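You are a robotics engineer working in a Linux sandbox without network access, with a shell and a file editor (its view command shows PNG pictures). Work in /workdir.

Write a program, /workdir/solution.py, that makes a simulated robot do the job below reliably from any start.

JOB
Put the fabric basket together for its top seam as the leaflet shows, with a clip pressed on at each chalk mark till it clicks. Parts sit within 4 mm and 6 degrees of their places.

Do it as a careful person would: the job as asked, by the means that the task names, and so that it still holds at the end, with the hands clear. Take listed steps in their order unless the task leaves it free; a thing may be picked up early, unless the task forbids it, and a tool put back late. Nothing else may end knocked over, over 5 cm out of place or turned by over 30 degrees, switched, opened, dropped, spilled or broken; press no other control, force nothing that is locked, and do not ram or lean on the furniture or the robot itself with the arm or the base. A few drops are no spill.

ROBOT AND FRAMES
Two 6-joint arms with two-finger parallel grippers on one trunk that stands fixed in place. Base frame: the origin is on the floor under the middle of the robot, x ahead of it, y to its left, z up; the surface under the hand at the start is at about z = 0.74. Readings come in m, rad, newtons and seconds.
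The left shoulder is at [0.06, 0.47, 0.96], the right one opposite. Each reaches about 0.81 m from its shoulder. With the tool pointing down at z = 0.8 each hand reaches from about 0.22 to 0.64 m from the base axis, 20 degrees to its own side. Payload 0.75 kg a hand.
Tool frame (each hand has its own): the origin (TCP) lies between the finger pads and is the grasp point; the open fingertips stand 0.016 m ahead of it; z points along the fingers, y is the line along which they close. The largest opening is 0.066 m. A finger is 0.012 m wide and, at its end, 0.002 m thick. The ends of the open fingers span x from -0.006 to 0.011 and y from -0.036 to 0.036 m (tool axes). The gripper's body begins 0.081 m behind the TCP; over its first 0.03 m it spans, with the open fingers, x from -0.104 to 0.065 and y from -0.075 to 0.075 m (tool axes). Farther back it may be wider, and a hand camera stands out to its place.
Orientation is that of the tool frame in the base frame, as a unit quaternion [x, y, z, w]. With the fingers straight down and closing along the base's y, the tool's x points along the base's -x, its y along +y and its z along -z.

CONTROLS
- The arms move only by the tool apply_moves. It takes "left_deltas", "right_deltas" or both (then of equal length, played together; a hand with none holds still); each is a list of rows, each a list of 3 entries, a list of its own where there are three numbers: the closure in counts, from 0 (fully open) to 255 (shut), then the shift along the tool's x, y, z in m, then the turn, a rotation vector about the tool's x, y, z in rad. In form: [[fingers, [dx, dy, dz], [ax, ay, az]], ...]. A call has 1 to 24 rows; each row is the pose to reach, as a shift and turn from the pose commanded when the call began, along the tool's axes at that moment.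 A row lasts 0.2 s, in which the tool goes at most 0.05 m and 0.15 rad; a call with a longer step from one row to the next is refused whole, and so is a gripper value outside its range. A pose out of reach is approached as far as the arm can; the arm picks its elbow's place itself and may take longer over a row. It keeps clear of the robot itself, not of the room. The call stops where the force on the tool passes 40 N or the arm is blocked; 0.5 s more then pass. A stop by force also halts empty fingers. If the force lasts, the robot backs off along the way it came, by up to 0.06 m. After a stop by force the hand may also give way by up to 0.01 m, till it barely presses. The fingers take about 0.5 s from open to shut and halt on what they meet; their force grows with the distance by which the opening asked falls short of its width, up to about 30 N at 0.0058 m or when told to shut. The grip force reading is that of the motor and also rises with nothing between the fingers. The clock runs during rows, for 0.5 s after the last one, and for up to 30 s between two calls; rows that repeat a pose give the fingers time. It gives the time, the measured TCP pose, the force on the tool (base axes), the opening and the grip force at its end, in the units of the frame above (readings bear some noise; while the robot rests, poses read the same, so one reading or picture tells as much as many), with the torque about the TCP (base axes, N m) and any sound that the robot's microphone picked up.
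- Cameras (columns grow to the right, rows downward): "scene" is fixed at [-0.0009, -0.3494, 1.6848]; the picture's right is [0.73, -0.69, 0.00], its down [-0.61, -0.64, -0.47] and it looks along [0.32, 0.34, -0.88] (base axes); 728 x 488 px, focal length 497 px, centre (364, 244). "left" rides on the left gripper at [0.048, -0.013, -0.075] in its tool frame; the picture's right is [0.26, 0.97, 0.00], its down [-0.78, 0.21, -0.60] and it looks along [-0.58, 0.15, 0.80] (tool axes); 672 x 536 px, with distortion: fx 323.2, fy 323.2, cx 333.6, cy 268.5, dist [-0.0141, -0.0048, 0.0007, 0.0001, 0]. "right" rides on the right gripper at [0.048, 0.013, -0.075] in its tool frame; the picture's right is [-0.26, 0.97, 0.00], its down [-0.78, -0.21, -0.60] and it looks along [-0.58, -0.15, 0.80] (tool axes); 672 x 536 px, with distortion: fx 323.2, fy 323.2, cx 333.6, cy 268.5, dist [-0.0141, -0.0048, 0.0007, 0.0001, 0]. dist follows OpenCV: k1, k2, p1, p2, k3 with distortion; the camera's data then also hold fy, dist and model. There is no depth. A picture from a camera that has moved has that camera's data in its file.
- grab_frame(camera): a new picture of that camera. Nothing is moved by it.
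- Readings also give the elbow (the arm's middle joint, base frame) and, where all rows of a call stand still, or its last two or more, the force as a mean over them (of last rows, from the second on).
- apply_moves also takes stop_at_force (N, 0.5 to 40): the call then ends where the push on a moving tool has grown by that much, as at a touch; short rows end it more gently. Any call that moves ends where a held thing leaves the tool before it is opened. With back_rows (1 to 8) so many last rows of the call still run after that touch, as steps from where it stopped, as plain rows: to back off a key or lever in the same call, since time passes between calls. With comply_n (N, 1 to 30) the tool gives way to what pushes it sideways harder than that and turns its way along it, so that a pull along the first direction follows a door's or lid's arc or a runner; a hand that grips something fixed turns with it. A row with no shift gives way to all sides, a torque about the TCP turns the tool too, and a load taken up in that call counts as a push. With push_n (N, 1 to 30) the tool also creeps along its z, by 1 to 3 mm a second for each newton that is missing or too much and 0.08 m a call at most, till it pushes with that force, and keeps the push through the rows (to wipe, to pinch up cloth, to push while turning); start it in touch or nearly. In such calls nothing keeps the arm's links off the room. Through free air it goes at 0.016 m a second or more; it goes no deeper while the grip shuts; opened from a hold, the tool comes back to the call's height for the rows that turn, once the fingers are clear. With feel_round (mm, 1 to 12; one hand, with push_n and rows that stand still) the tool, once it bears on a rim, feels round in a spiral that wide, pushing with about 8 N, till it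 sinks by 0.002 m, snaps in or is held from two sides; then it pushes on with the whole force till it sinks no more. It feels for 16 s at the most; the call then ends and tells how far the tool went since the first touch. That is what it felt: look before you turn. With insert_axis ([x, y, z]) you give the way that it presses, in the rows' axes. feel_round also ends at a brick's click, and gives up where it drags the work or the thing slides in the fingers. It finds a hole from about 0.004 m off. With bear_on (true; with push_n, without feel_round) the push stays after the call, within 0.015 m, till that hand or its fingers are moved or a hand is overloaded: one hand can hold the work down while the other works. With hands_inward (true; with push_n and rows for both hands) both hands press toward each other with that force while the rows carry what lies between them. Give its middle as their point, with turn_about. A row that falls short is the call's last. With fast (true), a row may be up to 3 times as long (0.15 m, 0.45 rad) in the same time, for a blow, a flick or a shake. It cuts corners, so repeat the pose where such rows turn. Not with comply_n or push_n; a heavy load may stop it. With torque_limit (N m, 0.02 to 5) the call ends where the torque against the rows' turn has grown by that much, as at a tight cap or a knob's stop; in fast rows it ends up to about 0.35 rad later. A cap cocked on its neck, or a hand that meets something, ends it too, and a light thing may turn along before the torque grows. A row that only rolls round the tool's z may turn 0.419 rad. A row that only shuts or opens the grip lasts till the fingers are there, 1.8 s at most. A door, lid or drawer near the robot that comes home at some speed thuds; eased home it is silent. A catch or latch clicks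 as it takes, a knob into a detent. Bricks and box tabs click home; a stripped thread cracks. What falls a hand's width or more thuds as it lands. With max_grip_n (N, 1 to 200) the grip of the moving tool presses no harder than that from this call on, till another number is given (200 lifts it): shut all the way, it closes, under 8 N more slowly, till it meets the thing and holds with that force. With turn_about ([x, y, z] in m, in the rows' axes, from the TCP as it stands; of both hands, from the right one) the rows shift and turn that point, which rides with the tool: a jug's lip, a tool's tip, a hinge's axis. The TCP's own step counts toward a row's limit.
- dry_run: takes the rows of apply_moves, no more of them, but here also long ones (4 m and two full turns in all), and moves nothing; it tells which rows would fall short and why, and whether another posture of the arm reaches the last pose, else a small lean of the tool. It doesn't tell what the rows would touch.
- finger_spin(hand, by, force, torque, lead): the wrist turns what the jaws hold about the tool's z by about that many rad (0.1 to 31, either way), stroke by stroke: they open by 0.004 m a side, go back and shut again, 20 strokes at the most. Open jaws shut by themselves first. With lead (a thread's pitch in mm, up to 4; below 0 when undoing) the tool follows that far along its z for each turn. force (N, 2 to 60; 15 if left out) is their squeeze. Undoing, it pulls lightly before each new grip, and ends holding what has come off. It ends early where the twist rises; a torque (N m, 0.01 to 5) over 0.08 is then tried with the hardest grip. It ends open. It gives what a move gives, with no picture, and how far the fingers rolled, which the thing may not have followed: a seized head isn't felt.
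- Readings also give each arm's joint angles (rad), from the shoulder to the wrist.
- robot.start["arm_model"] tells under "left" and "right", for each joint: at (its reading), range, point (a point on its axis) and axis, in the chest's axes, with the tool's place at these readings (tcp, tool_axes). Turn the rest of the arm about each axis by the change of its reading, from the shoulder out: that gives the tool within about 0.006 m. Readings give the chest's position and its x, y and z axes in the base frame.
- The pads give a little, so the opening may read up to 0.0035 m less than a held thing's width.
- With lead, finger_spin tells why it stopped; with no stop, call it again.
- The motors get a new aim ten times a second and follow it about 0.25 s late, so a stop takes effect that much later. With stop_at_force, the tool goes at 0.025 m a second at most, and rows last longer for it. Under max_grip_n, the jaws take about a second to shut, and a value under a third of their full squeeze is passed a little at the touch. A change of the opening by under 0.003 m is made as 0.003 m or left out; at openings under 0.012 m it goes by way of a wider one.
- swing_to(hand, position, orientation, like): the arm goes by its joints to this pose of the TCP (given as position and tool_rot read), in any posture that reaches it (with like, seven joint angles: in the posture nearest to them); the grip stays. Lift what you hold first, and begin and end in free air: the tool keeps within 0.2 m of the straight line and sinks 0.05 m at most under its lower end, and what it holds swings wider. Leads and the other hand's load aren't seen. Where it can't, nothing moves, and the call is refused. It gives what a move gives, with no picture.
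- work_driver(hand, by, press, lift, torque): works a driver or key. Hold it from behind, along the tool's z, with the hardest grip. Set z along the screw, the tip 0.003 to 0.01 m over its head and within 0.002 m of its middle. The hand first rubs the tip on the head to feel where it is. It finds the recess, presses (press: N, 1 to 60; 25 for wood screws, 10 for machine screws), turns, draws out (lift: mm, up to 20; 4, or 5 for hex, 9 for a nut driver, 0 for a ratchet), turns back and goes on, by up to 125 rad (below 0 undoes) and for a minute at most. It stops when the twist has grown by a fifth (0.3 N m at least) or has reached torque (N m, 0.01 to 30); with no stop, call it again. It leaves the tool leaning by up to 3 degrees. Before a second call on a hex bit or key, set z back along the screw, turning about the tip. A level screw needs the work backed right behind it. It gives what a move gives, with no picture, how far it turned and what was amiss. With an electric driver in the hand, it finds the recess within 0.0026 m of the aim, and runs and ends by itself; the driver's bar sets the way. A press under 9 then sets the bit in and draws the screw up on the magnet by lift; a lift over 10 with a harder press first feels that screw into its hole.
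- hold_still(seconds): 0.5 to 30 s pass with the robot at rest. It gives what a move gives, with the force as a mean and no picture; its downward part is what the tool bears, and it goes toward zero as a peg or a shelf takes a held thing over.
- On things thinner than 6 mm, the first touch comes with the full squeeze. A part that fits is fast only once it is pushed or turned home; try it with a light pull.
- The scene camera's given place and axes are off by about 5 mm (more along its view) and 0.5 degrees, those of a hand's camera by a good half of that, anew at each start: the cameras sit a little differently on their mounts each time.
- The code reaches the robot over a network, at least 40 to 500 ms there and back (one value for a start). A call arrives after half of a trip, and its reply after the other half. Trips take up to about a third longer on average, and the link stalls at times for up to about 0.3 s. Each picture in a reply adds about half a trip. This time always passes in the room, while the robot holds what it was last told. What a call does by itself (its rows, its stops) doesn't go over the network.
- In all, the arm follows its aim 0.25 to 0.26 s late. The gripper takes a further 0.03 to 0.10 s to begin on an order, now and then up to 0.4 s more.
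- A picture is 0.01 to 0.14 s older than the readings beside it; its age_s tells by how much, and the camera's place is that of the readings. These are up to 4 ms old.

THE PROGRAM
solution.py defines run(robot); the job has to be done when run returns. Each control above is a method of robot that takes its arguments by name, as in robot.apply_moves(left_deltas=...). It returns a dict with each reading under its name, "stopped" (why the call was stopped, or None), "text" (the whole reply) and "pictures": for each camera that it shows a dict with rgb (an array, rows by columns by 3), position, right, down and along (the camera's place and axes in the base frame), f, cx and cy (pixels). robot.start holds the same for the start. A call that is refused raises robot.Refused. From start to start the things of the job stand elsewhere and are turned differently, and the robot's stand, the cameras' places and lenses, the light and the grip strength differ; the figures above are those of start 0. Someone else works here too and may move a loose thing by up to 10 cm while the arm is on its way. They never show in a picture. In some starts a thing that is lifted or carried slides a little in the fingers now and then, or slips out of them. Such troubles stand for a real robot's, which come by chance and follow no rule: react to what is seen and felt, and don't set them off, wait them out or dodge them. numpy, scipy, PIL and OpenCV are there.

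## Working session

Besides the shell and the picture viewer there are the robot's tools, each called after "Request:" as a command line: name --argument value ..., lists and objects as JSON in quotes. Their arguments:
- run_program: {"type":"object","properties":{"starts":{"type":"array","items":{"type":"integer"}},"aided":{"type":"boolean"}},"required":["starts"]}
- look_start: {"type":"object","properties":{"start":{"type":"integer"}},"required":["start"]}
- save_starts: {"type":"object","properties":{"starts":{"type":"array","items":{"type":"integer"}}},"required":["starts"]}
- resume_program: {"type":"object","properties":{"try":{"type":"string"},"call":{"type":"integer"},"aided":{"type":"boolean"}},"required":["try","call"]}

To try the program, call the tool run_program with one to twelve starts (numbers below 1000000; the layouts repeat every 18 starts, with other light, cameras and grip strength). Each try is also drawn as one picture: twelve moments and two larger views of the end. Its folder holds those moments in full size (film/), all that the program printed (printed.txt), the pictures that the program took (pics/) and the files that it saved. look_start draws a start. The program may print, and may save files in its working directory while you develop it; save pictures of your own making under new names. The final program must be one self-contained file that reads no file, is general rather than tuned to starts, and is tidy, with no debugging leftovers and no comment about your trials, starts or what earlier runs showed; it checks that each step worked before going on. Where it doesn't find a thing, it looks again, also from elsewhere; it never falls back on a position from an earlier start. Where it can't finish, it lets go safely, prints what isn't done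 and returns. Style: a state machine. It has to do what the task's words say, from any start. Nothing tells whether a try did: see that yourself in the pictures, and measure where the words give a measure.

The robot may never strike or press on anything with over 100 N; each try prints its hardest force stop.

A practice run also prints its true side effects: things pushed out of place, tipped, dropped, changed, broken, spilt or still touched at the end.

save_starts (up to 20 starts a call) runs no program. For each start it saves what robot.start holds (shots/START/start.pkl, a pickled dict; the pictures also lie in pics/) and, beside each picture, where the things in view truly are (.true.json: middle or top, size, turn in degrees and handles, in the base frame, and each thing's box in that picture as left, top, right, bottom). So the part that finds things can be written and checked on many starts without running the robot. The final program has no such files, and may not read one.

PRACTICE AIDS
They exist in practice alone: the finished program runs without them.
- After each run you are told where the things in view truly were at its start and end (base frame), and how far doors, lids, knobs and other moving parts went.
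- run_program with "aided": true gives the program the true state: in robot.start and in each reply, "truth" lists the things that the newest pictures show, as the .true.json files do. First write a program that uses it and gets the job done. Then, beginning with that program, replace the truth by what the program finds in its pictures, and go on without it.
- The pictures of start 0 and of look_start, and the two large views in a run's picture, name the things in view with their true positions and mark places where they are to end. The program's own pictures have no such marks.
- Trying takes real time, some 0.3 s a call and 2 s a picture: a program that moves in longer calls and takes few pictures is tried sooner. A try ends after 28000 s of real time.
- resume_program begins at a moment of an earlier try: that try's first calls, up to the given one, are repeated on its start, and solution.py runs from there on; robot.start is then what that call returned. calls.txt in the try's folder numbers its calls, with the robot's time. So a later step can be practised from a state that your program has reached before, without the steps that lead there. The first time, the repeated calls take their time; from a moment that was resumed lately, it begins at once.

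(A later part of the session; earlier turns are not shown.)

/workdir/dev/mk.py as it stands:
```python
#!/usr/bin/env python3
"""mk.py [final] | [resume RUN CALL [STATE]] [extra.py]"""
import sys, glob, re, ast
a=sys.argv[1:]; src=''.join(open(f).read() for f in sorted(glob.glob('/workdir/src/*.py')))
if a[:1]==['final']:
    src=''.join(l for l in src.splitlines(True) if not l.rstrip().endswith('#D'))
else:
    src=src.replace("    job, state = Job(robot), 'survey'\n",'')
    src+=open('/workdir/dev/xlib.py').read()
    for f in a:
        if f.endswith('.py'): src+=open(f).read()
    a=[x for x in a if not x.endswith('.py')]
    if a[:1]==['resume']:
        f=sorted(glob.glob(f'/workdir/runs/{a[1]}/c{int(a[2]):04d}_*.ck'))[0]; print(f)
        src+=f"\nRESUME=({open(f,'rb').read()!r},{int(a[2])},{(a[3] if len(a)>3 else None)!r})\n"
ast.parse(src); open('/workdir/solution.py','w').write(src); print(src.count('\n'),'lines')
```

```bash
cd /workdir && python3 dev/mk.py && python3 dev/names.py; cat src/b_vision.py
```

```text
2191 lines
attr? shot __dict__ 2149
unused run
unused __mul__
unused __call__
unused __getattr__


# ---------------------------------------------------------------- pictures

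def ramp(x, low, high):
    return np.clip((x - low) / (high - low), 0, 1)


class Shot:
    """A picture with its camera model and soft colour classes."""

    def __init__(self, picture, camera=None, balance=(1, 1, 1)):
        self.rgb = picture['rgb'] * np.array(balance, np.float32)
        self.h, self.w = self.rgb.shape[:2]
        u, _, v = np.linalg.svd(np.column_stack([picture[k] for k in ('right', 'down', 'along')]))
        self.read = Pose(picture['position'], u @ v)
        self.camera = camera or self.read
        self.f = np.array([picture['f'], picture.get('fy', picture['f'])])
        self.c = np.array([picture['cx'], picture['cy']]) - 0.5
        self.dist = np.array(picture.get('dist', np.zeros(5)), float)
        self.free = np.ones((self.h, self.w), np.float32)
        self.maps = {}

    def distort(self, x):
        k1, k2, p1, p2, k3 = self.dist
        a, b = x[..., 0], x[..., 1]
        r2 = np.minimum(a * a + b * b, 4.0)
        k = 1 + r2 * (k1 + r2 * (k2 + r2 * k3))
        return np.stack([a * k + 2 * p1 * a * b + p2 * (r2 + 2 * a * a),
                         b * k + p1 * (r2 + 2 * b * b) + 2 * p2 * a * b], -1)

    def project(self, points):
        x = (points - self.camera.p) @ self.camera.R
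        return self.distort(x[..., :2] / np.maximum(x[..., 2:], 1e-3)) * self.f + self.c

    def rays(self, pixels):
        seen = (np.asarray(pixels, float) - self.c) / self.f
        x = seen.copy()
        for _ in range(4):
            x += seen - self.distort(x)
        return unit(np.concatenate([x, np.ones_like(x[..., :1])], -1) @ self.camera.R.T)

    def on_level(self, pixels, z):
        d = self.rays(pixels)
        return self.camera.p + d * (z - self.camera.p[2]) / np.minimum(d[..., 2:], -1e-3)

    def sample(self, image, pixels):
        at = np.asarray(pixels, np.float32)
        rows = at.reshape(-1, at.shape[-2] if at.ndim > 2 else 1, 2)
        got = cv2.remap(image, rows, None, cv2.INTER_LINEAR, borderMode=cv2.BORDER_CONSTANT)
        return got.reshape(at.shape[:-1] + image.shape[2:])

    def uncovered(self, things):
        """The part of the picture that neither the fingers nor some things hide."""
        free = self.free.copy()
        for model, pose in things:
            for at in np.clip(self.project(pose(model.corners)), -2000, 2000):
                cv2.fillConvexPoly(free, cv2.convexHull(np.round(at).astype(np.int32)), 0)
        return free

    def colour(self, name):
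        if name not in self.maps:
            r, g, b = cv2.split(cv2.GaussianBlur(self.rgb, (0, 0), 0.7))
            top = np.maximum(np.maximum(r, g), b) + 8
            if name == 'red':
                m = ramp((r - g) / top, 0.16, 0.3) * ramp((g - b) / np.maximum(r - b, 1), 0.5, 0.3)
            elif name == 'deep red':
                m = self.colour('red') * ramp((r - g) / top, 0.15, 0.45)
            elif name == 'lit red':
                m = (r - g / 2) / 70
            elif name == 'pink':
                m = ramp((r + b - 2 * g) / top, -0.02, 0.2)
            elif name == 'green':
                m = ramp((g - r) / top, 0.02, 0.2) * ramp((g - b) / top, 0.06, 0.17)
            elif name == 'glare':
                m = ramp(np.minimum(r, b), 130, 190) * ramp((np.minimum(g, b) - r) / top, -0.08, -0.02)
            elif name == 'stripes':
                level = np.log(r + 15)
                slope = np.hypot(cv2.Sobel(level, -1, 1, 0), cv2.Sobel(level, -1, 0, 1))
                busy = cv2.medianBlur(np.clip(400 * slope, 0, 255).astype(np.uint8), 11)
                m = ramp(busy, 32.0, 70.0) * ramp(cv2.GaussianBlur((r - b) / top, (0, 0), 2), 0.27, 0.17)
            elif name == 'felt':
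                m = ramp((r - b) / top, 0.2, 0.05) * ramp(g / np.percentile(g[self.free > 0], 70), 0.85, 0.65)
            elif name == 'cool':
                m = ramp((r - g) / top, 0.4, 0.0)
            elif name == 'warm':
                m = ramp((r - b) / top, 0.0, 0.4)
            elif name == 'light':
                m = np.log(g + 12) / 1.2
            self.maps[name] = m.astype(np.float32)
        return self.maps[name]


CORNERS = np.array([[x, y, z] for x in (-0.5, 0.5) for y in (-0.5, 0.5) for z in (0, 1)])
BOX_EDGES = np.array([(a, b) for a in range(8) for b in range(a) if a ^ b in (1, 2, 4)])


class Model:
    """A rigid thing made of blocks (given in mm), with the outline samples that a camera may see of it."""

    def __init__(self, spacing=4.0):
        self.spacing = spacing
        self.blocks, self.rows = [], []

    def block(self, low, high, kind, rounding=0.0, outline='xyz', margin=0.0, spacing=None, place=Pose()):
        low, high, r = np.minimum(low, high), np.maximum(low, high), rounding
        self.blocks.append((place((low + high) / 2) / 1000, (high - low) / 2000, place.R, kind))
        for axis in ['xyz'.index(a) for a in outline]:
            i, j = (axis + 1) % 3, (axis + 2) % 3
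            for si in (-1, 1):
                for sj in (-1, 1):
                    a = np.zeros(3)
                    a[i] = high[i] - r if si > 0 else low[i] + r
                    a[j] = high[j] - r if sj > 0 else low[j] + r
                    b = a.copy()
                    a[axis], b[axis] = low[axis] + r + margin, high[axis] - r - margin
                    self.edge(place(a), place(b), si * place.R[:, i], sj * place.R[:, j], r, kind, spacing)
        return self

    def edge(self, a, b, n1, n2, r, kind, spacing=None):
        """An edge between faces with the normals n1 and n2, rounded with radius r about a-b."""
        a, b = np.array(a, float), np.array(b, float)
        n = max(1, int(round(np.linalg.norm(b - a) / (spacing or self.spacing))))
        for s in (np.arange(n) + 0.5) / n:
            self.rows.append(((a + s * (b - a)) / 1000, unit(b - a), n1, n2, r / 1000, kind))

    def done(self):
        self.P, self.T, self.N1, self.N2, self.r, self.of = (np.array(c) for c in zip(*self.rows))
        self.middle, self.half, self.axes, self.kind = (np.array(c) for c in zip(*self.blocks))
        self.corners = self.middle[:, None] + ((2 * CORNERS - [0, 0, 1]) * self.half[:, None]) @ self.axes.transpose(0, 2, 1)
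        self.bounds = np.array([self.corners.min((0, 1)), self.corners.max((0, 1))])
        return self

    def hit(self, origin, d):
        """Distance to, and kind of, the first block along each ray."""
        start = np.einsum('bi,bij->bj', origin - self.middle, self.axes)
        way = (d @ self.axes).transpose(1, 0, 2)
        inv = 1 / np.where(np.abs(way) < 1e-9, 1e-9, way)
        t1, t2 = (-self.half - start) * inv, (self.half - start) * inv
        near, far = np.minimum(t1, t2).max(2), np.maximum(t1, t2).min(2)
        near = np.where((near < far) & (near > 0), near, np.inf)
        first = near.argmin(1)
        depth = near[np.arange(len(d)), first]
        return depth, np.where(np.isfinite(depth), self.kind[first], '')

    def depth_in(self, points):
        """How deep each point lies in the model; outside, minus its distance."""
        d = np.abs(((points[None] - self.middle[:, None]) @ self.axes)) - self.half[:, None]
        return -(np.linalg.norm(np.maximum(d, 0), axis=2) + np.minimum(d.max(2), 0)).min(0)


# What tells the inner side of an outline from its outer side: a colour class and its sign.
CONTRAST = {('red', ''): ('red', 1), ('red', 'cloth'): ('cool', -1), ('red', 'gap'): ('light', 1),
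            ('chalk', 'red'): ('cool', 1), ('chalk', 'rim'): ('cool', 1), ('rim', ''): ('lit red', 1),
            ('cloth', ''): (None, 0), ('cloth', 'red'): ('cool', 1),
            ('cloth', 'gap'): ('light', 1), ('tab', 'red'): ('cool', 1), ('green', ''): ('green', 1),
            ('card', ''): (None, 0), ('card', 'red'): ('cool', 1), ('card', 'wood'): ('warm', -1),
            ('card', 'gap'): ('light', 1), ('card', 'felt'): ('light', 1),
            ('strap', ''): ('pink', 1), ('strap', 'red'): (None, 0),
            ('wood', 'felt'): ('warm', 1), ('felt', 'wood'): ('warm', -1)}


def outline(shot, model, pose, others=()):
    """The visible outline samples: model points, picture places, outward normals, contrasts."""
    eye = pose.inv()(shot.camera.p)
    view = unit(model.P - eye)
    rim = (view * model.N1).sum(1) * (view * model.N2).sum(1) < 0
    T, r, of = model.T[rim], model.r[rim], model.of[rim]
    out = unit(np.cross(T, view[rim]))
    out *= np.sign((out * (model.N1 + model.N2)[rim]).sum(1))[:, None]
    P = model.P[rim] + r[:, None] * out
    if len(P) == 0:
        return P, P[:, :2], P[:, :2], []
    at = shot.project(pose(P))
    along = shot.project(pose(P + 0.001 * T)) - at
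    normal = unit(along[:, ::-1] * [1, -1])
    normal *= np.sign((normal * (shot.project(pose(P + 0.001 * out)) - at)).sum(1))[:, None]
    depth = np.linalg.norm(P - eye, axis=1)
    keep = (shot.sample(shot.free, at) > 0.99) & (np.linalg.norm(along, axis=1) > 0.05 / depth)
    keep &= (pose(P) - shot.camera.p) @ shot.camera.R[:, 2] > 0.02
    P, of, at, normal, depth, out, r = (x[keep] for x in (P, of, at, normal, depth, out, r))
    sides = []
    for offset in (-0.0003 + 0 * r, 0.0004 + 0.42 * r + 0.002 * depth):
        rays = unit(pose(P + offset[:, None] * out) - shot.camera.p)
        best, kind = np.full(len(P), np.inf), np.full(len(P), '', 'U8')
        for thing, place in ((model, pose),) + tuple(others):
            t, k = thing.hit(place.inv()(shot.camera.p), rays @ place.R)
            kind, best = np.where(t < best, k, kind), np.minimum(t, best)
        sides.append((best, kind))
    (near, inner), (beside, outer) = sides
    rules = [CONTRAST.get((a, b), CONTRAST.get((a, '')) if a != b else None) for a, b in zip(of, outer)]
    keep = (inner == of) & (near > depth - 0.02) & (beside > depth - 0.004)
    keep &= np.array([x is not None for x in rules], bool)
    return P[keep], at[keep], normal[keep], [x for x, k in zip(rules, keep) if k]


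def edge_scores(shot, at, normal, rules, reach):
    """Along each sample's normal, in half pixels: the offsets, how well an edge fits there, and the colours."""
    s = np.arange(-reach - 3, reach + 3.25, 0.5)
    tangent = normal[:, ::-1] * [1, -1]
    lines = [at[:, None] + s[None, :, None] * normal[:, None] + k * tangent[:, None] for k in (-1, 0, 1)]
    rgb = sum(shot.sample(shot.rgb, x) for x in lines) / 3
    a, b = rgb[:, 5:-7], rgb[:, 7:-5]
    change = np.linalg.norm(b - a, axis=2) / (0.5 * (a + b).max(2) + 25)
    score = np.tanh(4 * change) + 0.3 * np.minimum(change, 1)
    for name in {r[0] for r in rules} - {None}:
        rows = np.array([r[0] == name for r in rules])
        sign = np.array([r[1] for r in rules])[rows, None]
        m = sum(shot.sample(shot.colour(name), x[rows]) for x in lines) / 3
        drop = sign * (m[:, 2:-10] + m[:, 4:-8] - m[:, 8:-4] - m[:, 10:-2]) / 2
        score[rows] = score[rows] * 0.6 * ramp(drop, -0.15, 0.3) + 0.5 * ramp(drop, 0, 0.9)
    return s[6:-6], score * (shot.sample(shot.free, lines[1])[:, 6:-6] > 0.99), rgb


def find_edges(shot, at, normal, rules, reach):
    """For each sample, the offset of the best edge along its normal, and how clear that edge is."""
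    s, score, rgb = edge_scores(shot, at, normal, rules, reach)
    best = (score * np.exp(-0.5 * (s / (1.2 * reach)) ** 2)).argmax(1)
    rows = np.arange(len(at))
    clear = score[rows, best] * (best > 0) * (best < len(s) - 1)
    window = rgb[rows[:, None], best[:, None] + np.arange(13)]
    across = unit(window[:, 9:12].mean(1) - window[:, 1:4].mean(1))
    slope = np.maximum((np.diff(window, axis=1) * across[:, None]).sum(2), 0) ** 2 + 1e-6
    place = (np.arange(12) - 5.5) / 2
    offset = np.zeros(len(at))
    for _ in range(3):
        weight = slope * np.exp(-0.5 * ((place - offset[:, None]) / 1.3) ** 2)
        offset = (weight * place).sum(1) / weight.sum(1)
    return s[best] + offset, clear


def best_shift(s, score, J, middle, spread):
    """The small move that puts the most samples on edges at once, by a narrowing random search."""
    chance = np.random.default_rng(0)
    cover = np.linalg.inv(J.T @ J / len(J) / (0.4 * s[-1]) ** 2 + np.diag(spread ** -2))
    x, rows = np.zeros(6), np.arange(len(J))
    for _ in range(9):
        tries = x + chance.standard_normal((500, 6)) @ np.linalg.cholesky(cover).T
        tries[0] = x
        blur = np.clip(0.35 * np.sqrt(((J @ cover) * J).sum(1).mean()), 0.5, 4)
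        wide = cv2.dilate(score, np.ones((1, 2 * int(blur) + 1)))
        soft = np.pad(cv2.GaussianBlur(wide, (0, 1), blur, sigmaY=0.1), ((0, 0), (1, 1)))
        cells = np.clip(np.round(2 * (tries @ J.T - s[0])).astype(int) + 1, 0, len(s) + 1)
        merit = 0.6 * soft[rows, cells].sum(1) - 0.5 * (((tries - middle) / spread) ** 2).sum(1)
        elite = tries[np.argsort(-merit)[:20]]
        x = 0.5 * (elite[0] + elite.mean(0))
        cover = 0.2 * cover + 0.8 * (elite - x).T @ (elite - x) / len(elite)
    return x


class Fit:
    """A fitted pose, with the share and number of the outline samples that lie on edges."""

    def __init__(self, pose, share=0.0, count=0):
        self.pose, self.share, self.count = pose, share, count

    def merit(self, penalty=2.0):
        """The samples that lie on edges, less a multiple of those that don't."""
        return self.count * (1 + penalty - penalty / self.share) if self.count else -np.inf


def fit_outline(shot, model, pose, spread, reaches=(14, 6), others=(), anchor=None, pivot=(0, 0, 0)):
    """Moves a model until its outline lies on the picture's edges.

    spread: how far it may plausibly lie from the anchor, along (m) and about (rad) its own axes at the pivot.
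    reaches: the widths (pixels) of the searches before the fine fit.
    """
    centre, spread = Pose(pivot), np.array(spread, float)
    anchor = (anchor or pose) * centre
    result = Fit(pose)

    def slopes():
        now = shot.project(pose(P))
        ways = list(np.eye(3)) + [np.cross(e, P - centre.p) for e in np.eye(3)]
        off = (pose * centre).inv() * anchor
        return now, np.stack([((shot.project(pose(P + 1e-5 * d)) - now) * normal).sum(1) / 1e-5 for d in ways], 1), \
            np.r_[off.p, turn_of(off.R)]

    for stage, reach in enumerate(tuple(reaches) + (2.5, 2)):
        P, at, normal, rules = outline(shot, model, pose, others)
        if len(P) < 8:
            return Fit(pose)
        if stage < len(reaches):
            s, score, _ = edge_scores(shot, at, normal, rules, reach)
            x = best_shift(s, score.astype(np.float32), *slopes()[1:], spread)
            pose = pose * centre * Pose(x[:3], turn(x[3:])) * centre.inv()
            continue
        offset, clear = find_edges(shot, at, normal, rules, reach)
        goal = at + offset[:, None] * normal
        trust = ramp(clear, 0.1, 0.5)
        for width in (2.0, 1.3, 0.9, 0.7):
            now, J, middle = slopes()
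            miss = ((goal - now) * normal).sum(1)
            weight = trust / (1 + (miss / width) ** 2) ** 2 / (0.5 + width) ** 2
            x = np.linalg.solve(J.T @ (J * weight[:, None]) + np.diag(spread ** -2),
                                J.T @ (weight * miss) + middle / spread ** 2)
            pose = pose * centre * Pose(x[:3], turn(x[3:])) * centre.inv()
        good = (np.abs(miss) < 1.2) & (trust > 0.3)
        result = Fit(pose, good.mean(), int(good.sum()))
        result.debug = (now, goal, good, P, miss, normal)  #D
    return result


def box_sums(shot, images, size, places, level):
    """Sums of quarter-size images over the silhouettes of an upright box at many places (x, y, yaw), in m2."""
    c = CORNERS * size
    cos, sin = np.cos(places[:, 2:]), np.sin(places[:, 2:])
    corners = np.stack([places[:, :1] + cos * c[:, 0] - sin * c[:, 1], places[:, 1:2] + sin * c[:, 0] + cos * c[:, 1],
                        level + c[:, 2] + 0 * cos], -1)
    depth = (corners - shot.camera.p) @ shot.camera.R[:, 2]
    at = (shot.project(corners) / 4).astype(np.float32)
    h, w = images[0].shape
    top, bottom = np.clip(at[..., 1].min(1), 0, h - 0.01), np.clip(at[..., 1].max(1), 0, h - 0.01)
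    rows = top[:, None] + (bottom - top)[:, None] * np.linspace(0.04, 0.96, 12, dtype=np.float32)
    a, b = at[:, BOX_EDGES[:, 0], None], at[:, BOX_EDGES[:, 1], None]
    t = (rows[:, None] - a[..., 1]) / (b[..., 1] - a[..., 1] + 1e-4)
    x, crossed = a[..., 0] + t * (b[..., 0] - a[..., 0]), (t >= 0) & (t <= 1)
    left = np.clip(np.where(crossed, x, w).min(1), 0, w).round().astype(int)
    right = np.maximum(np.clip(np.where(crossed, x, 0).max(1), 0, w).round().astype(int), left)
    scale = (bottom - top) * (4 * depth.mean(1) / shot.f[0]) ** 2 * (depth.min(1) > 0.03)
    totals = [np.pad(image.cumsum(1), ((0, 0), (1, 0))) for image in images]
    return [(total[rows.astype(int), right] - total[rows.astype(int), left]).mean(1) * scale for total in totals]


def search_box(shots, colour, size, level, around, reach, count=3):
    """The likeliest places of an upright box of some colour, within reach of a point."""
    size, halo = np.array(size), np.array([0.04, 0.04, 0.03])
    images = [[cv2.resize(m, None, fx=0.25, fy=0.25, interpolation=cv2.INTER_AREA)
               for m in (shot.colour(colour) * shot.free, shot.free)] for shot in shots]

    def merit(places):
        total = 0
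        for shot, pair in zip(shots, images):
            inside, area = box_sums(shot, pair, size, places, level)
            wide, = box_sums(shot, pair[:1], size + halo, places, level - 0.015)
            total = total + inside - 0.4 * area - 0.5 * (wide - inside)
        return total

    def grid(xs, yaws):
        return np.stack(np.meshgrid(xs, xs, yaws), -1).reshape(-1, 3)

    places = grid(np.arange(-reach, reach + 0.01, 0.025), rad(np.arange(0, 180, 22.5))) + [around[0], around[1], 0]
    merits, found = merit(places), []
    for _ in range(count):
        best = places[merits.argmax()]
        merits[(np.hypot(*(places - best)[:, :2].T) < 0.06) & (np.abs(wrap(places[:, 2] - best[2], np.pi)) < 0.6)] = -1
        for step in (0.008, 0.003):
            near = best + grid(np.arange(-2, 3) * step, np.arange(-2, 3) * step * 15)
            best = near[merit(near).argmax()]
        found.append(flat(best[0], best[1], level, best[2]))
    return found


class Patch:
    """The part of a picture around a point, as evidence for a green thing: 1 for, -1 against, 0 where it may be hidden."""

    def __init__(self, shot, point, per_mm, others=()):
        self.shot, self.point, self.half = shot, point, int(50 * per_mm)
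        self.reach = int(27 * per_mm)
        distance = np.linalg.norm(point - shot.camera.p)
        self.step = shot.f[0] / ((point - shot.camera.p) @ shot.camera.R[:, 2]) / 1000 / per_mm
        self.centre = shot.project(point)
        cells = np.arange(-self.half, self.half + 1)
        at = self.centre + self.step * np.stack(np.meshgrid(cells, cells), -1)
        self.green = shot.sample(shot.colour('green'), at)
        seen = shot.sample(shot.free, at) * (1 - 0.8 * shot.sample(shot.colour('glare'), at))
        rays = shot.rays(at[::3, ::3])
        for model, pose in others:
            depth, _ = model.hit(pose.inv()(shot.camera.p), rays.reshape(-1, 3) @ pose.R)
            level = shot.camera.p[2] + depth * rays[..., 2].ravel()
            hidden = ((depth < distance + 0.004) & (level > point[2] - 0.012)).reshape(rays.shape[:2])
            seen = seen * (1 - cv2.resize(cv2.dilate(hidden.astype(np.float32), np.ones((2, 2))), seen.shape))
        self.evidence = (self.green - (1 - self.green) * seen).astype(np.float32)
        self.area = per_mm ** -2

    def silhouette(self, model, pose, half):
        mask = np.zeros((2 * half + 1,) * 2, np.uint8)
        for at in (self.shot.project(pose(model.corners)) - self.centre) / self.step + half:
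            cv2.fillConvexPoly(mask, cv2.convexHull(np.round(8 * at).astype(np.int32)), 1, cv2.LINE_8, 3)
        return mask.astype(np.float32)

    def scores(self, model, poses, shifts, slack):
        """The evidence (mm2) inside the silhouette, for each pose and each shift of it; slack is in cells."""
        at = (self.shot.project(self.point + shifts) - self.centre) / self.step + self.half - self.reach
        sums = (cv2.matchTemplate(self.evidence, self.silhouette(model, pose, self.reach), cv2.TM_CCORR) for pose in poses)
        return self.area * np.array([self.shot.sample(cv2.dilate(s, np.ones((2 * slack + 1,) * 2)), at) for s in sums])

    def overlap(self, model, pose):
        """The share of the silhouette and of the green just around it on which both agree."""
        mask = self.silhouette(model, pose, self.half)
        near = cv2.dilate(mask, np.ones((self.reach // 3,) * 2))
        both = (mask * self.green).sum()
        return both / ((mask * np.abs(self.evidence)).sum() + ((near - mask) * self.green).sum() + 30 / self.area)


def best_match(patches, model, poses, shifts, slack=0, bonus=0.0):
    """The pose, shifted, whose silhouettes agree best with all patches, and its number."""
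    scores = sum(patch.scores(model, poses, shifts, slack) for patch in patches) + bonus
    i, j = np.unravel_index(scores.argmax(), scores.shape)
    return poses[i].shifted(shifts[j]), i


def lattice(reach, step, a=(1, 0, 0), b=(0, 1, 0)):
    s = np.arange(-reach, reach + step / 2, step)
    return (s[:, None, None] * a + s[None, :, None] * b).reshape(-1, 3)
```

```bash
cd /workdir && cat src/c_models.py src/d_hand.py
```

```text
# ---------------------------------------------------------------- the parts (mm, origin under the middle)

TABLE, BOARD, RAIL, MAT, RIM = 0.74, 0.748, 0.753, 0.748, 0.1
MARKS = (-63, -21, 21, 63)
CLIP_RAILS, SLOTS = (-108, -48), (12, 66, 116)


def add_shell(m):
    m.block((-94, -69, 0), (94, 69, 4), 'red', outline='')
    for s in (-1, 1):
        m.block((-92, s * 70, 0.4), (92, s * 67, 100), 'red', 1.4, 'x', 5)
        m.block((s * 95, -67, 0.4), (s * 92, 67, 100), 'red', 1.4, 'y', 5)
        for x in MARKS:
            m.block((x - 1.35, s * 70.4, 72), (x + 1.35, s * 66.6, 100.4), 'chalk', spacing=3)
        for t in (-1, 1):
            m.edge((s * 88.7, t * 63.7, 6), (s * 88.7, t * 63.7, 94), (s, 0, 0), (0, t, 0), 6.3, 'red')
    return m


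def mouth_model():
    """The inner edge of the shell's rim, and the chalk marks on it."""
    m = Model()
    for yaw, along, out in ((0, 87, 68.5), (180, 87, 68.5), (90, 62, 93.5), (270, 62, 93.5)):
        wall = flat(0, 0, 98.6, rad(yaw))
        m.block((-along - 5, out - 1.5, -1.4), (along + 5, out + 1.5, 1.4), 'rim', outline='', place=wall)
        m.edge(wall((-along, out, 0)), wall((along, out, 0)), wall.R @ [0, -0.1, 1], wall.R @ [0, -0.1, -1], 1.4, 'rim', 3)
    for x, s in product(MARKS, (-1, 1)):
        m.block((x - 1.35, s * 70.4, 97), (x + 1.35, s * 66.6, 100.4), 'chalk', outline='y', spacing=1.3)
    return m.done()


def add_lining(m, z=0, ribs='xyz'):
    m.block((-87, -62, z), (87, 62, z + 3), 'cloth', outline='')
    for s in (-1, 1):
        m.block((-87, s * 63.5, z), (87, s * 61, z + 96), 'cloth', 1.1, 'x', 9)
        m.block((s * 88.5, -62, z), (s * 86, 62, z + 96), 'cloth', 1.1, 'y', 9)
        for t in (-1, 1):
            m.block((s * 86.5, t * 63.5, z + 5), (s * 78.5, t * 66.5, z + 94), 'cloth', 1, ribs)
            m.block((s * 88.5, t * 61.5, z + 5), (s * 91.5, t * 53.5, z + 94), 'cloth', 1, ribs)
    return m


def add_pad(m):
    m.block((-83.5, -58.5, 0), (83.5, 58.5, 4), 'red', 1.5, 'xy', 3)
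    return m.block((-13, -2, 4), (13, 2, 34), 'tab', 1, spacing=2)


def basket_model(padded):
    m = add_lining(add_shell(Model()), 4, 'xy')
    for s in (-1, 1):
        m.block((-92, s * 67, 4), (92, s * 63.5, 94), 'gap', outline='')
        m.block((s * 92, -67, 4), (s * 88.5, 67, 94), 'gap', outline='')
    if padded:
        m.block((-83.5, -58.5, 7), (83.5, 58.5, 11), 'red', outline='')
    return m.done()


def rack_model():
    m = Model(8).block((-142.5, -142.5, 0), (142.5, 142.5, 7.9), 'wood', outline='')
    m.block((-140.3, -140.3, 7.9), (140.3, 140.3, 8), 'felt', outline='xy', margin=3)
    for x in CLIP_RAILS:
        m.block((x - 4.2, -119.5, 8), (x + 4.2, 119.5, 32), 'wood', 0.6, 'xyz', 1.5)
    for x in SLOTS:
        for s in (-1, 1):
            m.block((x + s * 1.7, -140, 8), (x + s * 9, 140, 30), 'wood', 0.6, 'y', 2)
    return m.done()


def card_model(length, height):
    return Model(2.5).block((-length / 2, -1, 0), (length / 2, 1, height), 'card', 0.2, margin=0.5).done()


def handle_model():
    m = Model(2.5)
    for s in (-1, 1):
        m.block((s * 32, -1, 0), (s * 52, 1, 52), 'strap', 0.2, 'z', 0.5)
        for t in (-1, 1):
            m.edge((s * 33, t * 0.8, 0.2), (s * 51, t * 0.8, 0.2), (0, t, 0), (0, 0, -1), 0.2, 'strap')
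    for a in rad(np.arange(-85, 90, 10)):
        m.block((-4.6, -1, 32), (4.6, 1, 52), 'strap', 0.2, 'x', 1.5, 3.5, Pose([0, 0, 52], ry(a)))
    return m.done()


def clip_model():
    m = Model(1.5).block((-7, -6, 19), (7, 6, 33), 'green', 0.1).block((-7, -7, 19), (7, 7, 22.75), 'green', 0.1, 'z')
    for s in (-1, 1):
        m.block((-7, s * 5.5, 3), (7, s * 8, 21), 'green', 0.1, 'xz')
        m.block((-7, s * 6.7, 0), (7, s * 8, 3), 'green', 0.1)
    return m.done()


SHELL, LINING, PAD = add_shell(Model()).done(), add_lining(Model()).done(), add_pad(Model()).done()
MOUTH, LINED, BASKET = mouth_model(), basket_model(False), basket_model(True)
RACK, CLIP, HANDLE = rack_model(), clip_model(), handle_model()
LONG_CARD, SHORT_CARD = card_model(154, 92), card_model(104, 58)


def obstacle(*blocks):
    m = Model().block(*blocks[0], 'solid', outline='z', spacing=1000)
    for low, high in blocks[1:]:
        m.block(low, high, 'solid', outline='')
    return m.done()


WALLS = [((-95, s * 61, 0), (95, s * 71, 100)) for s in (-1, 1)] + [((s * 86, -70, 0), (s * 95, 70, 100)) for s in (-1, 1)]
BASKET_BULK = obstacle(((-95, -70, 0), (95, 70, 11)), ((-15, -4, 0), (15, 4, 42)), *WALLS)
HANDLE_BULK = obstacle(((-52, -3, 0), (52, 3, 82)), ((-38, -3, 0), (38, 3, 104)))
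CLIP_BULK, SPOT_BULK = obstacle(((-7, -8, 0), (7, 8, 33))), obstacle(((-14, -14, 0), (14, 14, 43)))
SHELL_BULK, MAT_BULK = obstacle(*WALLS), obstacle(((-260, -180, 0), (260, 180, 110)))
HAND_BULK = obstacle(((-106, -76, -230), (66, 76, 16)))
SIDE_WALL = obstacle(((-600, -700, 0), (600, -432, 800)))
PLATE = obstacle(((-400, -700, 0), (184, 700, 92))), flat(0, 0, TABLE)
STREWN_BULK = obstacle(((-200, -190, 0), (0, 230, 46)))


def rim_pattern(points):
    """For places (mm) on the rim's level: masks of the shell, the open gap, the lining, the marks and the rim's borders."""
    x, y = np.abs(points[..., 0]), np.abs(points[..., 1])
    out = np.hypot(np.maximum(x - 88.7, 0), np.maximum(y - 63.7, 0)) + np.minimum(np.maximum(x - 88.7, y - 63.7), 0) - 3.3
    into = 4.5 - np.hypot(np.maximum(x - 84, 0), np.maximum(y - 59, 0))
    ribs = (np.abs(x - 82.5) < 4) & (np.abs(y - 65) < 1.5) | (np.abs(x - 90) < 1.5) & (np.abs(y - 57.5) < 4)
    shell, chalk = np.abs(out - 1.5) < 1.5, np.abs(np.abs(x - 42) - 21) < 1.35
    borders = [b & (side * (x - y - 25) > 0) for b in (np.abs(out - 4) < 1, np.abs(into - 3.5) < 1) for side in (-1, 1)]
    return [shell & ~chalk, (out < 0) & (into < 0) & ~ribs, (np.abs(into - 1.25) < 1.25) | ribs, shell & chalk] + borders


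def match_rim(shot, basket, spot, others, half=36, reach=12):
    """Shifts the basket till the pattern of its rim around a spot explains the picture's colours best.

    half is in mm, reach in quarters of a mm. The share of the fit is that of the colours' variance.
    """
    cells = np.arange(-4 * half, 4 * half + 1) / 4
    grid = np.stack(np.meshgrid(cells, cells, [0]), -1)[:, :, 0] + 1000 * spot
    at = shot.project(basket(grid / 1000))
    seen = cv2.erode(shot.sample(shot.uncovered(others), at), np.ones((2 * reach + 1,) * 2)) > 0.99
    masks = [(m & seen).astype(np.float32)[reach:-reach, reach:-reach] for m in rim_pattern(grid)]
    n = np.array([m.sum() + 1e-3 for m in masks])[:, None, None]
    r, g, _ = cv2.split(shot.sample(shot.rgb, at))
    explained = total = 0
    for image in (np.maximum(r, g), np.maximum(r - g, 0)):
        sums = np.array([cv2.matchTemplate(image, m, cv2.TM_CCORR) for m in masks])
        mean = sums.sum(0) ** 2 / n.sum()
        explained += (sums ** 2 / n).sum(0) - mean
        total += cv2.matchTemplate(image ** 2, sum(masks), cv2.TM_CCORR) - mean
    shifts = lattice(reach / 4000, 0.00025, (0, 1, 0), (1, 0, 0))
    shares = (explained / (total + 1)).ravel()
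    best = (shares - 4000 * (shifts ** 2).sum(1)).argmax()
    return Fit(basket * Pose(shifts[best]), shares[best], int(n[:3].min() / 16))


def match_marks(shot, basket, seats):
    """Shifts the basket along its length till the chalk marks of some seats lie on pale spots of its rim."""
    shifts = np.arange(-0.009, 0.0091, 0.00025)
    marks = np.array([[(seat.p[0], np.sign(seat.p[1]) * y, RIM) for y in (0.0677, 0.0685, 0.0693)] for seat in seats])
    along = (shifts[:, None] + [-0.003, 0.003, -0.0004, 0.0004])[..., None] * [1, 0, 0]
    pale = shot.sample(shot.colour('cool'), shot.project(basket(marks[:, :, None, None] + along)))
    nearness = np.minimum(1, 0.13 / np.linalg.norm(basket(marks[:, 0]) - shot.camera.p, axis=1))
    score = nearness @ ramp(pale[..., 2:].min(3) - pale[..., :2].max(3), 0.15, 0.7).max(1)
    best = (score * np.exp(-0.5 * (shifts / 0.008) ** 2)).argmax()
    if score[best] < 0.7:
        return basket
    peak = (score > 0.6 * score[best]) & (np.abs(shifts - shifts[best]) < 0.0025)
    return basket * Pose([shifts[peak].mean(), 0, 0])


# ---------------------------------------------------------------- the hand as its camera sees it

OPEN, AJAR = 0.066, 0.026


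def camera_mount(side):
    s = 1 if side == 'right' else -1
    u, _, v = np.linalg.svd(np.array([[-0.2565 * s, 0.9665, 0.001], [-0.7763, -0.206 * s, -0.5957],
                                      [-0.5759, -0.153 * s, 0.803]]).T)
    return Pose([0.0483, 0.0127 * s, -0.0748], u @ v)


# A finger in mm of the tool frame, y counted outward from its pad: hulls, then three straight edges.
FINGER_HULLS = (
    [(9, 0, 14), (-2, 0, 14), (9, 1.5, 14), (-2, 1.5, 14), (14.5, 12, -14), (14, 1, -14), (-22, 4, -48), (-22, 20, -48),
     (14, 2, -48), (14, 24, -48)],
    [(x, y, z) for x, z, low, high in ((14.5, -16, 1, 12), (22, -42, 4, 24), (27.5, -48, 5, 27), (28, -54, 5, 27),
                                       (20, -64, 3, 27), (-24, -64, 3, 27)) for y in (low, high)],
    [(x, y, z) for x, z in ((19, -58), (19, -70), (-30, -58), (-30, -70)) for y in (-2, 34)])
FINGER_EDGES = (((6.5, 0, 13.6), (0.5, -0.15, 13.3), 12), ((-3.4, 0.4, 9), (-16.3, 3.8, -30), 20),
                ((9.6, 1.1, 10), (14, 10.3, -11), 20))


def hide_fingers(shot, tool, gap, margin=5):
    mask = np.zeros((shot.h, shot.w), np.uint8)
    for s in (-1, 1):
        for hull in FINGER_HULLS:
            at = shot.project(tool(np.array(hull) * [1, s, 1] / 1000 + [0, s * gap / 2, 0]))
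            cv2.fillConvexPoly(mask, cv2.convexHull(np.round(at).astype(np.int32)), 1)
    mask = cv2.dilate(mask, cv2.getStructuringElement(cv2.MORPH_ELLIPSE, (2 * margin + 1,) * 2))
    mask[:2] = mask[-2:] = mask[:, :2] = mask[:, -2:] = 1
    shot.free = (1 - mask).astype(np.float32)


def white_balance(picture, side):
    """The gains that give the open fingers their usual grey."""
    shot = Shot(picture, camera_mount(side))
    hide_fingers(shot, Pose(), 0.066, 0)
    grey = np.median(shot.rgb[cv2.erode(1 - shot.free, np.ones((15, 15))) > 0.5], 0) + 1
    return np.clip(np.array([1.06, 1, 0.97]) * grey[1] / grey, 0.85, 1.15) ** 0.8


def find_mount(picture, side):
    """Where the camera sits on the hand, from the edges of the open fingers."""
    shot, nominal = Shot(picture), camera_mount(side)
    P, T, inner = [], [], []
    for s, (a, b, n) in product((-1, 1), FINGER_EDGES):
        line = np.linspace(a, b, n) * [1, s, 1] / 1000 + [0, s * OPEN / 2, 0]
        P.append(line)
        T.append(np.tile(line[-1] - line[0], (n, 1)))
        inner.append(np.tile([0.002, s * (OPEN / 2 + 0.003), -0.005], (n, 1)))
    P, T, inner = np.vstack(P), np.vstack(T), np.vstack(inner)
    spread = np.array([0.002, 0.002, 0.003, 0.007, 0.007, 0.007])

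    def seen(x, points=P):
        shot.camera = Pose(nominal.p + x[:3], turn(x[3:]) @ nominal.R)
        return shot.project(points)

    def fit_from(x):
        for reach in (18, 8, 4, 2):
            at = seen(x)
            normal = unit((seen(x, P + 0.01 * T) - at)[:, ::-1] * [1, -1])
            normal *= np.sign(((at - seen(x, inner)) * normal).sum(1))[:, None]
            J = np.stack([((seen(x + 1e-6 * e) - at) * normal).sum(1) / 1e-6 for e in np.eye(6)], 1)
            offset, clear = find_edges(shot, at, normal, [('light', -1)] * len(P), reach)
            for width in np.geomspace(reach, max(0.2 * reach, 0.7), 5):
                miss = offset + ((at - seen(x)) * normal).sum(1)
                weight = ramp(clear, 0.05, 0.3) / (1 + (miss / width) ** 2) / (1 + width) ** 2
                x = x + np.linalg.solve(J.T @ (J * weight[:, None]) + np.diag(spread ** -2),
                                        J.T @ (weight * miss) - x / spread ** 2)
        return Fit(Pose(nominal.p + x[:3], turn(x[3:]) @ nominal.R), np.mean(clear * (np.abs(miss) < 1.5)))

    starts = (np.r_[nominal.R @ [a, 0, b], 0, 0, 0] for a, b in product((-0.004, 0, 0.004), (-0.006, 0, 0.006)))
    return max(map(fit_from, starts), key=lambda fit: fit.share).pose


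@lru_cache
def hand_points(gap):
    """Points on the hand's surface (tool frame), and the room that each of them needs."""
    sections = np.array([(16, -3, 9, 0, 2), (-14, -11, 15, 0, 12), (-48, -22, 28, 3, 27), (-78, -22, 22, 0, 32)])
    points = []
    for z in (16, 12, 8, 3, -3, -10, -20, -30, -40, -50, -64):
        _, x0, x1, y0, y1 = (np.interp(-z, -sections[:, 0], column) for column in sections.T)
        points += [(x, s * (500 * gap + y), z) for x in np.linspace(x0, x1, 4) for y in (y0, y1) for s in (-1, 1)]
    for low, high in (((-22, -76, -102), (22, 76, -78)), ((40, -28, -92), (66, 28, -68)),
                      ((-106, -30, -140), (-48, 30, -88)), ((-32, -34, -215), (32, 34, -102))):
        box = np.stack(np.meshgrid(*(np.linspace(a, b, int((b - a) / 16) + 2) for a, b in zip(low, high))), -1).reshape(-1, 3)
        points += list(box[((box == low) | (box == high)).any(1)])
    points = np.array(points) / 1000
    return points, np.interp(-points[:, 2], (-0.016, 0.08), (0.0005, 0.006))


def clearance(pose, gap, obstacles, carried=np.zeros((0, 3))):
    """How much room (m) the hand has to spare at a pose, with the points that it carries."""
    points, need = hand_points(gap)
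    points, need = pose(np.vstack([points, carried])), np.r_[need, np.zeros(len(carried))]
    room = points[:, 2] - TABLE
    for model, place in obstacles:
        local = place.inv()(points)
        near = (np.abs(local - model.bounds.mean(0)) < np.ptp(model.bounds, axis=0) / 2 + 0.03).all(1)
        if near.any():
            room[near] = np.minimum(room[near], -model.depth_in(local[near]))
    return min(0.024, (room - need).min())
```

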